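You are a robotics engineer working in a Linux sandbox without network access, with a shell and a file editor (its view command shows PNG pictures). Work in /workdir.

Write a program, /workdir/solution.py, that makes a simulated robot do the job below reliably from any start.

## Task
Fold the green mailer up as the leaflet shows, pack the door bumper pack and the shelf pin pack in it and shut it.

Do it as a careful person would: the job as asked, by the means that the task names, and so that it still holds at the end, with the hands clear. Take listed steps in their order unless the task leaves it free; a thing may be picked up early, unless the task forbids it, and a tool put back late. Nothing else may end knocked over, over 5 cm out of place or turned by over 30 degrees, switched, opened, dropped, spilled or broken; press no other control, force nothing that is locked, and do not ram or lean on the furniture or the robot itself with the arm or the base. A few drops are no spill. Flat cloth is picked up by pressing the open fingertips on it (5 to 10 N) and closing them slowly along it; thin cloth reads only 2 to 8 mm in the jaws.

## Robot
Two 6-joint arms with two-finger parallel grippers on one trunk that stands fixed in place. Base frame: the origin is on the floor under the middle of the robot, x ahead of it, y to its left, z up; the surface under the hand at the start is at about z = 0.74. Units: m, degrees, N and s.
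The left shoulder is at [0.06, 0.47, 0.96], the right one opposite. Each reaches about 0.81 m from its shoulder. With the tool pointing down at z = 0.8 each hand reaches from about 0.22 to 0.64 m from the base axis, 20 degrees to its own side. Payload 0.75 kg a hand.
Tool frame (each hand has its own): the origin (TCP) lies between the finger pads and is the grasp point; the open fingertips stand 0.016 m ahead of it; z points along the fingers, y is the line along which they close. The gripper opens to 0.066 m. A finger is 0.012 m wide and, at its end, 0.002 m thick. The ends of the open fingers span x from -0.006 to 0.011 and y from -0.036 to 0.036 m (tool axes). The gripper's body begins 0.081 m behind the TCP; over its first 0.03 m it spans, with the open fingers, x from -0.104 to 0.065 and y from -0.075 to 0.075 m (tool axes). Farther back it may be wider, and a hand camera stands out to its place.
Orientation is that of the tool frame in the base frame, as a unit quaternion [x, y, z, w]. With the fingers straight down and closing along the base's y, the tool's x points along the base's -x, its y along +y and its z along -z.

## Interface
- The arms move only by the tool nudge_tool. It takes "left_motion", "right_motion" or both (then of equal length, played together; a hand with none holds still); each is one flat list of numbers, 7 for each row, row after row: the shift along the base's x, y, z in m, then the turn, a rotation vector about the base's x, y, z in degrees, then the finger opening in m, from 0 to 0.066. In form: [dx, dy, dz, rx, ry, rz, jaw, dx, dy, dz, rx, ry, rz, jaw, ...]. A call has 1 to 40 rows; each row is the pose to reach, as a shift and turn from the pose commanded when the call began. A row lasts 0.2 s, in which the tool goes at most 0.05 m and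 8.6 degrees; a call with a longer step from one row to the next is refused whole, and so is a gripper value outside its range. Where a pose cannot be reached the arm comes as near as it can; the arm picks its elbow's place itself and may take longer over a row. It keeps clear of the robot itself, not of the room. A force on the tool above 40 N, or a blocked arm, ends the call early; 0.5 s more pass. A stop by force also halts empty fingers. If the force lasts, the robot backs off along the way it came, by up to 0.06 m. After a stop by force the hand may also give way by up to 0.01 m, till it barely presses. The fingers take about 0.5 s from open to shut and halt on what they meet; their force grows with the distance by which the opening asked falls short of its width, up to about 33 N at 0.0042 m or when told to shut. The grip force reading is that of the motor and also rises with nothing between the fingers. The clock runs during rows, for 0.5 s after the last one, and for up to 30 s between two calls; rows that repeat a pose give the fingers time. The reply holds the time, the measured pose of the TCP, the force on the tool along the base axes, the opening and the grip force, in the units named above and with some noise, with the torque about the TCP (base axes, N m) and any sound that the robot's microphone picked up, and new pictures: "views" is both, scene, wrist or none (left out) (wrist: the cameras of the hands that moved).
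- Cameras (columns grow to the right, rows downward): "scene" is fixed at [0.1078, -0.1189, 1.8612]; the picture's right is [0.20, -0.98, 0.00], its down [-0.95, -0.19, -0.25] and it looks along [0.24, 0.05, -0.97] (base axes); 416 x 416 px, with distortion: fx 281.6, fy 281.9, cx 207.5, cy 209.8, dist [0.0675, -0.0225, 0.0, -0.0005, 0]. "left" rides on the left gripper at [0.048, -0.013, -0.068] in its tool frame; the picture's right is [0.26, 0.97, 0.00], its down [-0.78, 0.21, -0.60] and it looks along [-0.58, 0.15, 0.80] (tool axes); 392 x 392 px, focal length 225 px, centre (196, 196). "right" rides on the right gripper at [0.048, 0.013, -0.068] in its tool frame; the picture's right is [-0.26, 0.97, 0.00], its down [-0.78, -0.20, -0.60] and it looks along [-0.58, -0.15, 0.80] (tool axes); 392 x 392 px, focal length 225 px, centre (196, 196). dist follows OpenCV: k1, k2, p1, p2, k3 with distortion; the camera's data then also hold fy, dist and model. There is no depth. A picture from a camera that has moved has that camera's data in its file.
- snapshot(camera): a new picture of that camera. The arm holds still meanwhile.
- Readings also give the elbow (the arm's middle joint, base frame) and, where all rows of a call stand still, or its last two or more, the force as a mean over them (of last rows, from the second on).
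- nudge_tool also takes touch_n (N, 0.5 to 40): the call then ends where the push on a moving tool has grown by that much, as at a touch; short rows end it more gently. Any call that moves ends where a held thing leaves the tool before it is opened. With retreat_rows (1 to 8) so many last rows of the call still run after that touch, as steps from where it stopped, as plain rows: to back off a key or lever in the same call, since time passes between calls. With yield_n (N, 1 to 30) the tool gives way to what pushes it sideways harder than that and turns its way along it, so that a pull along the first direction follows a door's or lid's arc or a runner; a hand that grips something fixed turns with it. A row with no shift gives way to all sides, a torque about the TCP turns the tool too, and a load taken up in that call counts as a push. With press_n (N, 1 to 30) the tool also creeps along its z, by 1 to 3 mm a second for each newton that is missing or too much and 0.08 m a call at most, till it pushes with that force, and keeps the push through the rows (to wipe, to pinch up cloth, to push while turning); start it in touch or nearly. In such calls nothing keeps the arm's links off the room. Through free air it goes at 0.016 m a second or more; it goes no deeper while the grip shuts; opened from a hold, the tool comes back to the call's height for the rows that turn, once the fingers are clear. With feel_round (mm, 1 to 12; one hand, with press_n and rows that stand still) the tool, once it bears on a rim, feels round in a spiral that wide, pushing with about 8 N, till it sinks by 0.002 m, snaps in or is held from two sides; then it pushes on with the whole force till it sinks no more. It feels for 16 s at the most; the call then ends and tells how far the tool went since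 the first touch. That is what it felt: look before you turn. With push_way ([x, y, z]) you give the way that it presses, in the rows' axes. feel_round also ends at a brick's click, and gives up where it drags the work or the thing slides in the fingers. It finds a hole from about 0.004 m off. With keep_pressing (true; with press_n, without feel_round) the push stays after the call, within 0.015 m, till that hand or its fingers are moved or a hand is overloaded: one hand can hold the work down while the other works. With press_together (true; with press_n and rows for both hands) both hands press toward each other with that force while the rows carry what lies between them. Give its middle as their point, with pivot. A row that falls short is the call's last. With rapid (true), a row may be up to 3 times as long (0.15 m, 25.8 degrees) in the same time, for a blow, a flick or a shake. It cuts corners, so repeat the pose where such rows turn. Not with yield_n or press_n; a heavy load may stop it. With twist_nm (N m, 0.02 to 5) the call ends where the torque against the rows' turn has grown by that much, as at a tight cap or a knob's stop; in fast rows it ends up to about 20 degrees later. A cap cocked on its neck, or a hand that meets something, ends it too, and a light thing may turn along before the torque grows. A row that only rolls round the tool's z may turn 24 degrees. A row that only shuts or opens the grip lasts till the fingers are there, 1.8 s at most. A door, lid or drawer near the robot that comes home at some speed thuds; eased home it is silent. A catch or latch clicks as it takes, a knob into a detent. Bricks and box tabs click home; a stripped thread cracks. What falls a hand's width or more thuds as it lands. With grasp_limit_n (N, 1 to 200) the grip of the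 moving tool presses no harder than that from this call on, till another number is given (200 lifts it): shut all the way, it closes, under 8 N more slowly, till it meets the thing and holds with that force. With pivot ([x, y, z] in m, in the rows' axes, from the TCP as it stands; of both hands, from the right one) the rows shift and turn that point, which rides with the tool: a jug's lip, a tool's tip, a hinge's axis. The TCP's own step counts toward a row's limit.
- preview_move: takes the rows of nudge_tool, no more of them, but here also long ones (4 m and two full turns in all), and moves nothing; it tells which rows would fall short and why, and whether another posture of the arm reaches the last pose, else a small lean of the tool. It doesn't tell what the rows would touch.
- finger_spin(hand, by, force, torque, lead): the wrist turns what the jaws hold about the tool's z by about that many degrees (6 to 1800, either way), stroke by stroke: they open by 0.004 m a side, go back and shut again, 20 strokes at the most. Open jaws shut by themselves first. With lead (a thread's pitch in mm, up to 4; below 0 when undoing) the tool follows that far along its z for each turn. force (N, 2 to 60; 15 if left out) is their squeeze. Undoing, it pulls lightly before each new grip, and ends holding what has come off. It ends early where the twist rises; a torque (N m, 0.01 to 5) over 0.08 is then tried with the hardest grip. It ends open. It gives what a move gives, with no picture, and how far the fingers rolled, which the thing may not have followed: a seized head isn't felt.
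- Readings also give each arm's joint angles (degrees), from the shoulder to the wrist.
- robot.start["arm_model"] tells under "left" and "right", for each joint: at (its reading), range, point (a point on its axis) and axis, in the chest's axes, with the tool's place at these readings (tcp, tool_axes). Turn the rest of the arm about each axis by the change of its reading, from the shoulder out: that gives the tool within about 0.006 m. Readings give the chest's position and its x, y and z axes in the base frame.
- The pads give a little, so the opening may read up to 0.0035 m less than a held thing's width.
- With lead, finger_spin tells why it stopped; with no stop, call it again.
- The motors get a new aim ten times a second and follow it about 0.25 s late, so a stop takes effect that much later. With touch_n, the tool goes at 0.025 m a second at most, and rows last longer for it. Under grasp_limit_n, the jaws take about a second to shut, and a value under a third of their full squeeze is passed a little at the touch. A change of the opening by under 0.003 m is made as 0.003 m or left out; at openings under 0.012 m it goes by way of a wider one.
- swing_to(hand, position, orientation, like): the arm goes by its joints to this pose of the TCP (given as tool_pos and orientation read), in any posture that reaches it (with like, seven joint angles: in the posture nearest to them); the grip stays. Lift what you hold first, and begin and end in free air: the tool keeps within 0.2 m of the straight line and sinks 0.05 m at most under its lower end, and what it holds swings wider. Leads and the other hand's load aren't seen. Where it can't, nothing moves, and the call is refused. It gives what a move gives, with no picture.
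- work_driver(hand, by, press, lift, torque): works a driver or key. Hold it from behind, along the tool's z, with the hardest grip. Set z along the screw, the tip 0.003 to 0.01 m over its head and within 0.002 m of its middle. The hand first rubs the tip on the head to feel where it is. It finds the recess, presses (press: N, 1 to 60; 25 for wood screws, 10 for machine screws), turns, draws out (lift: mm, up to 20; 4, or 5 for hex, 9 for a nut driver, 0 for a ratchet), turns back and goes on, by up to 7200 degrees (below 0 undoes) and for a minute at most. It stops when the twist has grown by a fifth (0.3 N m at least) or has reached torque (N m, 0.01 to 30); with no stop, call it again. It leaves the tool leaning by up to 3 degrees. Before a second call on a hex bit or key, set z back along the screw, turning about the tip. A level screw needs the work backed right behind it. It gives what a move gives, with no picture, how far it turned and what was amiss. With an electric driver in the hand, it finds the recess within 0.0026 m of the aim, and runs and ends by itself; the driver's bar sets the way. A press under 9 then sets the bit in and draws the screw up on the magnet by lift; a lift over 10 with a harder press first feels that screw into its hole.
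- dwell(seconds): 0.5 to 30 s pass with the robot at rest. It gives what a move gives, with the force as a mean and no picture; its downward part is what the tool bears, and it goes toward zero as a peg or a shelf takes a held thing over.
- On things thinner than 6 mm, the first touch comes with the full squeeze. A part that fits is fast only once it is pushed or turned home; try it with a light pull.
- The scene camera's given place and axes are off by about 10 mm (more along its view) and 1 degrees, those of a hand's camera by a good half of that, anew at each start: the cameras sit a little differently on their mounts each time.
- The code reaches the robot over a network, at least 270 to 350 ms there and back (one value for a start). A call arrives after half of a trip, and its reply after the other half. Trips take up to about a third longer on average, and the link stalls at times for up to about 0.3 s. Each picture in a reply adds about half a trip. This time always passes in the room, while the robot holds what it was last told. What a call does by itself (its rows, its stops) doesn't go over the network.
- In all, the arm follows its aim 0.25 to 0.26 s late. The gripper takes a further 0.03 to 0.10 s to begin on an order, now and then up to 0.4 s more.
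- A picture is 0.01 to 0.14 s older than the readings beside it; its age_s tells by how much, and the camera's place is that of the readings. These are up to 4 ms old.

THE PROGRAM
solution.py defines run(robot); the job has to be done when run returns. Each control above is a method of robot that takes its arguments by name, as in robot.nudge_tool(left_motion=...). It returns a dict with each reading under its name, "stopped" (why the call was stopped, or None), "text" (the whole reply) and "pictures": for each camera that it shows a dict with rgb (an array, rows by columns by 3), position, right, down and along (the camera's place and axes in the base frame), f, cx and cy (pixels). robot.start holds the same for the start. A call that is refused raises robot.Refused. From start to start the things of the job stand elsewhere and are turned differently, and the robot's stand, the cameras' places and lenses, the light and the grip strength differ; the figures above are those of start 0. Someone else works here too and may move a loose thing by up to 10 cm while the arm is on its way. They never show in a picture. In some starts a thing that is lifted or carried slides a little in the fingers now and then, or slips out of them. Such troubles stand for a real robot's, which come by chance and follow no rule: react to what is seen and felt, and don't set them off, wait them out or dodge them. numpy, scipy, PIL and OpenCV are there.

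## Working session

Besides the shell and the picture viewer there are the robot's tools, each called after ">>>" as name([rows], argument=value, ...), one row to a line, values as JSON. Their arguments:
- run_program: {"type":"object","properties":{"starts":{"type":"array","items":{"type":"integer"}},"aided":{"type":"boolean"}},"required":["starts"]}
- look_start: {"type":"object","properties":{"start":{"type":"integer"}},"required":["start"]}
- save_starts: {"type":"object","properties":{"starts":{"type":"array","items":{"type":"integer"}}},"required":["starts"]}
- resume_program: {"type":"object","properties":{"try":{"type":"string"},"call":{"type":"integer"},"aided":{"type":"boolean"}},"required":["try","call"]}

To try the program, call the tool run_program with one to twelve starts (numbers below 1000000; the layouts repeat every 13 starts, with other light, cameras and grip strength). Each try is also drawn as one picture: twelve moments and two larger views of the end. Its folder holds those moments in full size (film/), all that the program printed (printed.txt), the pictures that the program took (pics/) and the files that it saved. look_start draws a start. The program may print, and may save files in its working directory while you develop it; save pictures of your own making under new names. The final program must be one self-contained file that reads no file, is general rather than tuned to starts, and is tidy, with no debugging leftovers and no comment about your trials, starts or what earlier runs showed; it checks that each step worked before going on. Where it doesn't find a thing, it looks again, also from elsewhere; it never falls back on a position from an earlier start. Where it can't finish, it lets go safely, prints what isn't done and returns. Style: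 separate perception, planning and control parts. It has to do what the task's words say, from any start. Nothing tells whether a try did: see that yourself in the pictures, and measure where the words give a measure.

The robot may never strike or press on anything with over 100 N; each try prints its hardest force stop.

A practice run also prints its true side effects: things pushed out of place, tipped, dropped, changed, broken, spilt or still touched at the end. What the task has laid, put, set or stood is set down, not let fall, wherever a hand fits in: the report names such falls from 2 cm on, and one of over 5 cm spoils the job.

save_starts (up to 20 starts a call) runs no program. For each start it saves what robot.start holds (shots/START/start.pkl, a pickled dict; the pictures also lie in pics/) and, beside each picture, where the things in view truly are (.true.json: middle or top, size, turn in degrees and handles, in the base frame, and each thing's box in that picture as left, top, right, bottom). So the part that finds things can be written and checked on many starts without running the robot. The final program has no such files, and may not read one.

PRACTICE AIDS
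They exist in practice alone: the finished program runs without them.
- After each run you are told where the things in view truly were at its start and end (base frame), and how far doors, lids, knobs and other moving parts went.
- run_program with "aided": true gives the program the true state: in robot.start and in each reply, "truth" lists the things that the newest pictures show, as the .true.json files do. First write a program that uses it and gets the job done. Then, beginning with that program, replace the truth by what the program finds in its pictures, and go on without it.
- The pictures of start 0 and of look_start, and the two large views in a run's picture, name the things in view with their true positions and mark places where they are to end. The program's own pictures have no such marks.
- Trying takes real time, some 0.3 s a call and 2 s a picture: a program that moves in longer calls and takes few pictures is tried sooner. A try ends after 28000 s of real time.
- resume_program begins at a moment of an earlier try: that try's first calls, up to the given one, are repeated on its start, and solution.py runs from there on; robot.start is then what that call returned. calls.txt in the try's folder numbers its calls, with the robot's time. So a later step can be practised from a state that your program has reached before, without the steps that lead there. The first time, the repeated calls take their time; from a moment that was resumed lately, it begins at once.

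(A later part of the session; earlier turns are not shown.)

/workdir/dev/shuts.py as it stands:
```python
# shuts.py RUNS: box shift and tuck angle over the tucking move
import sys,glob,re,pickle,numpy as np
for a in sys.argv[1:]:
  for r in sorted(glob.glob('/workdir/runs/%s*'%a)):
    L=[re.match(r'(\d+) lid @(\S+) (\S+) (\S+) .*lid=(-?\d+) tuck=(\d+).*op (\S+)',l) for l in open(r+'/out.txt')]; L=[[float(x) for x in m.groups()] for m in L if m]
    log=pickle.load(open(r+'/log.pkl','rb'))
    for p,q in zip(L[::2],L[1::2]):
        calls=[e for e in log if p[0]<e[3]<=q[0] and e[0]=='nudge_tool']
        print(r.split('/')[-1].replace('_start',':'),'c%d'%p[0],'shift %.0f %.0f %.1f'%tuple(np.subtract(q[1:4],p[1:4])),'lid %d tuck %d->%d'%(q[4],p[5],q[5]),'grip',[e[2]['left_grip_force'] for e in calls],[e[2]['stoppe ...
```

```bash
cd /workdir && python3 dev/shuts.py 084; python3 dev/locks.py 084
```

```text
084:120 c456 shift 0 0 -0.1 lid 72 tuck 80->126 grip [4.5, 3.8, 3.7] ['stopped in row 22 (left hand): the held thing left the tool; the comma']
084:138 c493 shift 0 0 0.1 lid 73 tuck 76->124 grip [3.6] 
084:27 c472 shift 0 0 0.0 lid 73 tuck 78->123 grip [3.8] 
084:41 c466 shift 0 0 0.0 lid 72 tuck 76->123 grip [2.4, 4.4, 4.3] ['stopped in row 20 (left hand): the held thing left the tool; the comma']
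084:44 c465 shift 0 0 0.2 lid 73 tuck 76->121 grip [3.4] 
084:51 c482 shift 0 0 0.1 lid 73 tuck 75->120 grip [3.0] 
084:52 c484 shift 0 0 0.1 lid 72 tuck 78->122 grip [3.7, 3.9, 2.9] ['stopped in row 27 (left hand): the held thing left the tool; the comma']
084:53 c495 shift 1 1 -0.3 lid 72 tuck 80->129 grip [3.2] 
084:59 c566 shift 0 0 -0.1 lid 76 tuck 77->120 grip [2.3, 4.2, 3.0] ['stopped in row 20 (left hand): the held thing left the tool; the comma']
084:62 c495 shift 0 1 0.1 lid 74 tuck 81->116 grip [6.1] 
084:64 c501 shift 0 0 0.2 lid 73 tuck 76->122 grip [3.9] 
084:69 c528 shift 0 0 0.0 lid 74 tuck 82->122 grip [3.8] 
084/120 r UP f/b 91/83 ears 93/91 o/t/i 90/45/46 R92.1 z1.4 E92.0 z0.6 D92.0 z1.1 D86.0 98/59 z1.5 OVER 90/91 89/98/57 SHUT 68/112 CC 80
084/120 l UP f/b 90/91 ears 90/90 o/t/i 90/74/12 R91.2 z2.5 E91.2 z0.7 D91.2 z1.7 D91.1 98/58 z0.4 OVER 90/91 89/98/57 SHUT 68/112 CC 81
084/138 r UP f/b 91/82 ears 92/91 o/t/i 90/48/43 R92.1 z0.8 E92.0 z-0.3 D92.0 z0.2 D85.8 97/59 z0.7 OVER 91/91 89/98/56 SHUT 68/112 CC 80
084/138 l UP f/b 91/91 ears 90/90 o/t/i 90/52/36 R91.2 z2.6 E91.2 z2.1 D91.2 z0.7 D91.2 98/58 z1.7 OVER 91/91 89/98/58 SHUT 68/112 79 CC 81
084/27 r UP f/b 89/83 ears 92/91 o/t/i 90/71/18 R91.2 z1.8 E91.2 z0.3 D91.1 z-1.2 D88.9 98/56 z-0.6 OVER 89/90 89/98/56 SHUT 65/115 CC 81
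084/27 l UP f/b 89/91 ears 90/90 o/t/i 90/54/34 R90.9 z3.4 E90.9 z1.3 D90.9 z-0.8 D90.9 98/57 z0.1 OVER 89/91 89/98/57 SHUT 69/111 CC 81
084/41 r UP f/b 92/82 ears 95/92 o/t/i 90/50/41 R? z0.8 E? z-0.5 D? z0.9 D? 71/86 z2.6 OVER 91/? 88/71/86 SHUT 61/119 67 70 73 76 79 CC 80
084/41 l UP f/b 91/88 ears 90/90 o/t/i 90/50/36 R? z4. E? z1.8 D? z-0.5 D? 98/55 z0.3 OVER 91/? 90/98/57 SHUT 68/112 78 CC 82
084/44 r UP f/b 92/83 ears 93/91 o/t/i 90/49/43 R92.1 z1.4 E92.0 z-0.5 D91.9 z0.4 D83.1 76/80 z2.2 OVER 91/91 88/77/80 SHUT 62/118 74 78 CC 80
084/44 l UP f/b 91/91 ears 90/90 o/t/i 90/55/33 R90.7 z4.1 E90.7 z0.1 D90.7 z-0.3 D90.7 98/58 z-0.3 OVER 91/91 89/98/58 SHUT 68/112 CC 80
084/51 r UP f/b 91/81 ears 94/92 o/t/i 90/45/44 R? z1.5 E? z-0.3 D? z0.5 D? 77/78 z2. OVER 91/? 88/77/78 SHUT 63/117 71 74 76 79 80 CC
084/51 l UP f/b 91/88 ears 90/90 o/t/i 90/61/28 R? z2. E? z-0.4 D? z0.5 D? 98/57 z2.3 OVER 91/? 89/98/57 SHUT 71/109 CC
084/52 r UP f/b 92/82 ears 96/92 o/t/i 90/67/23 R91.2 z2.1 E88.0 z-0.7 D86.3 z-0.1 D86.0 98/57 z0.2 OVER 91/91 90/98/58 SHUT 68/112 CC 81
084/52 l UP f/b 91/91 ears 92/90 o/t/i 90/72/12 R91.1 z3.6 E91.1 z0.4 D91.1 z-0.6 D? 98/58 z-0.7 OVER 91/? 89/98/58 SHUT 67/113 CC 81
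084/53 r UP f/b 92/83 ears 94/91 o/t/i 90/47/45 R92.1 z1.7 E92.0 z-0.4 D91.9 z0.5 D83.1 76/80 z2.6 OVER 91/85 88/76/80 SHUT 61/119 72 78 80 CC 81
084/53 l UP f/b 91/88 ears 92/90 o/t/i 90/56/33 R87.8 z4.1 E87.8 z-0.1 D87.8 z1.2 D87.8 98/56 z2.9 OVER 91/88 89/98/56 SHUT 65/115 CC 81
084/59 r UP f/b 91/85 ears 93/92 o/t/i 90/73/14 R? z2.5 E? z0.4 D? z-0.3 D? 98/58 z0.1 OVER 91/? 89/98/59 SHUT 62/118 71 CC 80
084/59 l UP f/b 91/91 ears 90/90 o/t/i 90/54/36 R? z3.6 E? z-0.3 D? z0.9 D? 98/59 z3. OVER 91/? 89/98/59 SHUT 62/117 80 82 83 85 85 88 88 90 90 92 92 94 94 94
084/62 r UP f/b 92/84 ears 93/91 o/t/i 90/48/43 R? z1.5 E? z-0.3 D? z0.3 D? 92/63 z0.9 OVER 91/? 89/94/62 SHUT 67/113 CC 82
084/62 l UP f/b 91/91 ears 90/90 o/t/i 90/58/30 R? z3.3 E? z-0.9 D? z-0.2 D? 98/58 z2.2 OVER 91/? 89/98/58 SHUT 67/113 CC 81
084/64 r UP f/b 89/83 ears 92/91 o/t/i 90/64/23 R91.2 z2.5 E90.4 z-0. D90.3 z-0.8 D87.2 98/55 z-0.3 OVER 89/87 89/98/56 SHUT 66/114 CC 81
084/64 l UP f/b 88/87 ears 90/90 o/t/i 90/69/19 R87.5 z1.9 E87.5 z-0.9 D87.5 z-0.7 D87.6 98/58 z-1.2 OVER 88/88 89/98/58 SHUT 65/114 80 CC 85
084/69 r UP f/b 88/83 ears 91/90 o/t/i 90/68/19 R? z2. E? z0.3 D? z1. D? 98/58 z1.1 OVER ?/91 89/98/58 SHUT 67/113 CC 81
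084/69 l UP f/b 88/87 ears 90/90 o/t/i 90/75/12 R? z2.9 E? z-0.3 D? z1. D? 98/58 z3.4 OVER 88/? 89/98/58 SHUT 69/111 CC 82
```

```bash
cd /workdir && python3 dev/o.py 084_start59 7 12 | head -150
```

```text
# 084_start59
== 7 c282
297 S2 @365 80 -91.4 front=91 back=85.3 lid=-38 lfe=88 lbe=88 lo=46 lt=9 li=9 lw=6 rfe=93 rbe=90 ro=46 rt=6 ri=6 | mf0.02 e-3.1 0.3 0.6
307 up @368 79 -92.0 front=91 back=85.0 lfe=90 lbe=90 lo=48 rfe=93 rbe=92 ro=90.5 rt=73.3 ri=14 | miss [ 4.4 2.3 -1.5] F [ 3.9 -2.3 2.2] op 61.4
314 ear @368 81 -92.4 li=15 lw=8 ri=12 | miss [0.3 4 2.5] F [2.7 5.9 4 ] op 0.0
317 ease @368 81 -92.4 rt=74.8 | miss [1.3 0.2 0.4] F [ 0.6 1 -2.4] op 0.0
320 eased @368 81 -92.4 | miss [ 0.1 0.1 -0.3] F [ 2.2 3.2 -1.9] op 0.0
323 mid @367 81 -91.8 lbe=88 rfe=90 rbe=90 ro=89.0 rt=97.9 ri=58 | miss [-0.5 -0.4 0.1] F [ 1.4 2.3 -1 ] op 0.0
326 over @368 81 -92.7 lbe=94 | miss [0.3 0.5 2.5] F [ 2.7 -0.3 3 ] op 29.8
329 shut @369 82 -92.6 back=91.2 rt=62.2 ri=117.5 | miss [-0.4 1.4 1.2] F [-6.9 3.8 -0.5] op 8.0
332 rock -5 @369 82 -92.6 lbe=92 rt=71.4 ri=108.7 | miss [-0.3 1.6 -2.3] F [-7.4 4.7 22.1] op 9.0
sound 333  click, click stops so far: 1,
334 rock 5 @369 82 -92.6 rt=80.4 ri=99.9 | miss [ 0.1 1.8 -2.1] F [ 0.2 -0.3 27.6] op 8.6
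340 S2 @366 82 -92.3 back=92.0 | mf0.02 e-2.6 0.1 0.7
== 8 c340
351 up @369 82 -93.2 lbe=90 lo=90.4 lt=54 li=36 | miss [-3.7 2 -0.4] F [-2.8 -1.8 4.2] op 61.8
359 ear @370 79 -92.9 lt=56 li=34 | miss [-1.2 1 3.6] F [-2.7 1.8 5.5] op 0.0
362 ease @370 79 -92.9 | miss [-0 -0.2 -0.3] F [ 0.9 -0.1 -1.6] op 0.0
365 eased @370 79 -92.9 | miss [-0.7 -0.2 0.9] F [-0.3 0.5 -0.9] op 0.0
368 mid @369 78 -93.5 lt=97.8 li=59 | miss [-1.6 0.2 3 ] F [ 0.3 -0.2 -1.8] op 0.0
371 over @369 78 -93.4 rt=84.3 ri=96.0 | miss [1.6 2.3 2.2] F [-1.8 -1.9 3.1] op 29.8
374 shut @367 77 -93.5 lt=62.5 li=117.2 | miss [2.5 0.2 1.8] F [ 5.1 3.4 -1.7] op 8.0
377 rock -5 @366 78 -93.5 lt=80.1 li=100.2 | miss [ 2.7 -1 -2.1] F [ 5.5 5.1 21.7] op 9.0
379 rock 5 @366 78 -93.5 lt=82.4 li=98.0 | miss [ 2.2 -0.8 -2.1] F [ 2.9 0.9 21.9] op 8.6
381 rock -5 @366 78 -93.5 | miss [ 2.5 -0.9 -2 ] F [ 3.7 2.8 26.8] op 9.0
383 rock 5 @366 78 -93.5 lt=85.0 li=95.4 | miss [ 2.2 -0.9 -1.8] F [ 2.1 1.4 22.9] op 8.6
385 rock -5 @366 78 -93.5 | miss [ 2.6 -0.9 -1.9] F [ 4.4 3.9 25.8] op 9.0
387 rock 5 @366 78 -93.5 lt=87.6 li=92.9 | miss [ 1.9 -0.9 -1.4] F [ 1.7 2 22 ] op 8.6
389 rock -5 @366 78 -93.5 | miss [ 2.5 -0.9 -1.4] F [ 3.7 2.9 25.9] op 9.0
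391 rock 5 @366 78 -93.5 lt=89.7 li=90.8 | miss [ 1.8 -0.8 -1.1] F [ 0.6 -0.3 28.2] op 8.6
393 rock -5 @366 78 -93.5 | miss [ 2.5 -0.7 -1.9] F [ 4.6 3 24.7] op 9.0
395 rock 5 @366 78 -93.5 lt=91.9 li=88.6 | miss [ 2 -0.5 -1.2] F [ 0.1 0 25.7] op 8.6
397 rock -5 @366 78 -93.5 | miss [ 2.4 -0.5 -1.5] F [ 3.5 4.4 26.2] op 9.0
399 rock 5 @366 78 -93.5 lt=93.8 li=86.7 | miss [ 1.9 -0.5 -1.2] F [ 2.9 0.9 22.6] op 8.6
401 rock -5 @366 78 -93.5 | miss [ 2.7 -0.6 -1.4] F [ 3.9 3.3 26.2] op 9.0
403 rock 5 @366 78 -93.5 | miss [ 2 -0.5 -1.1] F [ 0.6 0.5 24 ] op 8.6
411 S2 @362 75 -92.6 lw=9 | mf0.02 e-2.6 0.3 0.6
417 top @365 75 -93.3 lid=-36 lt=92.1 | miss [-1.2 0.2 -0.8] F [-0.1 -0.1 22.3] op 0.0
421 S2 @362 76 -92.5 | mf0.02 e-2.7 0.3 0.8
427 top @365 76 -93.5 | miss [-0 -0.5 -0.9] F [ 1.2 1.4 22.8] op 0.0
431 S2 @362 76 -92.4 | mf0.02 e-2.6 0.1 0.8
437 top @365 76 -93.5 | miss [-0.3 -0.5 -0.8] F [-0.5 0.5 22.4] op 0.0
441 S2 @362 76 -92.3 | mf0.02 e-3.0 0.5 0.8
447 top @365 76 -93.3 | miss [-0.2 -1.6 -1 ] F [-1.4 -4.1 23.2] op 0.0
451 S2 @362 76 -92.3 | mf0.02 e-2.9 0.4 0.9
The left inner wall is down, but only 0 of its 2 tabs clicked.
== 9 c451
465 held @365 76 -92.9 back=89.6 tuck=120 lw=-10 | miss [-0.1 -0.6 2.4] F [ 0 -0.6 3.8] op 1.9
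471 S2 @362 77 -92.4 lid=-41 tuck=73 | mf0.02 e-2.8 0.3 0.8 back+2 lid-5 lw+10
== 10 c471
482 held @366 76 -93.4 lid=-38 tuck=70 lw=157 | miss [ 4.3 0.4 -0.1] F [-1.5 -3.1 2 ] op 21.8
489 S2 @362 75 -92.6 lw=88 rw=-3 | mf0.02 e-2.6 -0.5 0.9 back+2 rw-4
501 held @365 75 -93.3 lid=-36 rw=159 | miss [-2.7 -0.5 1.4] F [ 2.4 -0.3 0.5] op 19.8
508 S2 @362 75 -92.5 rw=96 | mf0.03 e-3.1 0.1 0.7 back+2 lid-4
== 11 c508
518 S2 @352 -11 -85.2 | mf0.05 e-1.4 -0.2 0.6 back+2 lid-4
520 PACK shelf true [342 448 749] 0.0 0 seen [339, 450], 0)
536 S2 @352 -11 -85.3 | mf0.06 e-1.5 0.1 0.6 back+2 lid-4
536 FALLEN2 shelf true [-33 2 12] -181 0 seen [-34, 2, 12], 0, 'top', array([-34, 2, 21])
538 PACK door true [ 359 -377 749] -180.0 0 seen [ 360, -376], 0)
553 S2 @352 -11 -85.3 | mf0.07 e-1.3 0.1 0.6 back+2 lid-4
553 FALLEN2 door true [35 2 12] 0 0 seen [34, 1, 12], 0, 'top', array([34, 1, 21])
== 12 c553
559 hold @353 -11 -85.9 lid=-38 rw=94 | miss [ 0.4 -0.4 -0.5] F [-1 1.4 15.7] op 0.0
566 lid @353 -11 -85.9 back=91.2 lid=11 tuck=77 lw=89 | miss [-0.9 3.7 -3.5] F [2.1 2.5 1.7] op 65.9
571 lid @353 -11 -86.0 lid=76 tuck=120 | miss [ 0.8 -4.9 -3.6] F [ 0.6 -2.2 3.7] op 35.2
578 lid 4.7 @340 -13 -85.9 front=89 lid=92 tuck=88 | miss [ 4 12.1 18.1] F [-7.1 -2.2 29.4] op 65.9
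582 S2 @335 -12 -83.8 lid=93 tuck=107 | mf0.13 e-1.8 -0.2 0.9 tuck+19
...
712 S2 @346 -34 -85.0 | mf0.14 e-1.1 -0.2 0.9 tuck+19
2076, in run < 1945, in shut < 1405, in achieve <run_path>.Trouble: it did not work in 7 tries
```

```bash
cd /workdir; ls runs 2>/dev/null | tail -5; ls
```

```text
084_start53
084_start59
084_start62
084_start64
084_start69
dev
pics
runs
shots
solution.py
src
start0
v
```

```bash
cd /workdir && python3 dev/o.py 084_start59 12 12 n=200 | head -120
```

```text
# 084_start59
== 12 c553
559 hold @353 -11 -85.9 front=90 back=89.9 lid=-38 tuck=70 lt=92.0 rt=83.8 rw=94 | miss [ 0.4 -0.4 -0.5] F [-1 1.4 15.7] op 0.0
566 lid @353 -11 -85.9 lid=11 tuck=77 lw=89 | miss [-0.9 3.7 -3.5] F [2.1 2.5 1.7] op 65.9
571 lid @353 -11 -86.0 lid=76 tuck=120 | miss [ 0.8 -4.9 -3.6] F [ 0.6 -2.2 3.7] op 35.2
578 lid 4.7 @340 -13 -85.9 lid=92 tuck=88 | miss [ 4 12.1 18.1] F [-7.1 -2.2 29.4] op 65.9
582 S2 @335 -12 -83.8 front=91 back=92.0 lid=93 tuck=107 lw=89 rw=95 | mf0.13 e-1.8 -0.2 0.9 tuck+19
586 S2 @335 -12 -83.9 | mf0.12 e-1.7 -0.0 0.9 tuck+19
Backing off, as a move was cut short: stopped in row 3 (left hand): the force on the tool passed its limit at 45 N (the readings are from after the stop); the commanded pose is now the measu
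603 S2 @338 -17 -84.0 tuck=90 | mf0.12 e-1.5 -0.1 1.0
607 S2 @337 -17 -84.0 tuck=107 | mf0.12 e-1.5 -0.3 0.9 tuck+19
Backing off, as a move was cut short: stopped in row 3 (left hand): the force on the tool passed its limit at 46 N (the readings are from after the stop); the commanded pose is now the measu
624 S2 @339 -20 -84.1 | mf0.12 e-1.7 -0.1 0.9 tuck+18
628 S2 @339 -20 -84.2 tuck=92 | mf0.12 e-1.6 -0.2 0.8 tuck+4
Backing off, as a move was cut short: stopped in row 4 (left hand): the force on the tool passed its limit at 43 N (the readings are from after the stop); the commanded pose is now the measu
645 S2 @341 -24 -84.5 tuck=111 | mf0.12 e-1.7 0.4 0.9 tuck+23
649 S2 @341 -24 -84.5 | mf0.12 e-1.8 0.0 0.9 tuck+21
Backing off, as a move was cut short: stopped in row 3 (left hand): the force on the tool passed its limit at 44 N (the readings are from after the stop); the commanded pose is now the measu
666 S2 @343 -28 -84.7 | mf0.12 e-1.4 -0.4 1.0 tuck+22
670 S2 @343 -28 -84.8 tuck=106 | mf0.13 e-1.4 -0.3 1.0 tuck+18
Backing off, as a move was cut short: stopped in row 3 (left hand): the force on the tool passed its limit at 47 N (the readings are from after the stop); the commanded pose is now the measu
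687 S2 @345 -31 -84.8 | mf0.12 e-1.5 -0.1 0.9 tuck+18
691 S2 @344 -30 -84.9 | mf0.13 e-1.6 0.1 0.8 tuck+18
Backing off, as a move was cut short: stopped in row 3 (left hand): the force on the tool passed its limit at 43 N (the readings are from after the stop); the commanded pose is now the measu
708 S2 @346 -33 -85.0 | mf0.13 e-1.3 -0.0 0.9 tuck+16
712 S2 @346 -34 -85.0 | mf0.14 e-1.1 -0.2 0.9 tuck+19
2076, in run < 1945, in shut < 1405, in achieve <run_path>.Trouble: it did not work in 7 tries
```

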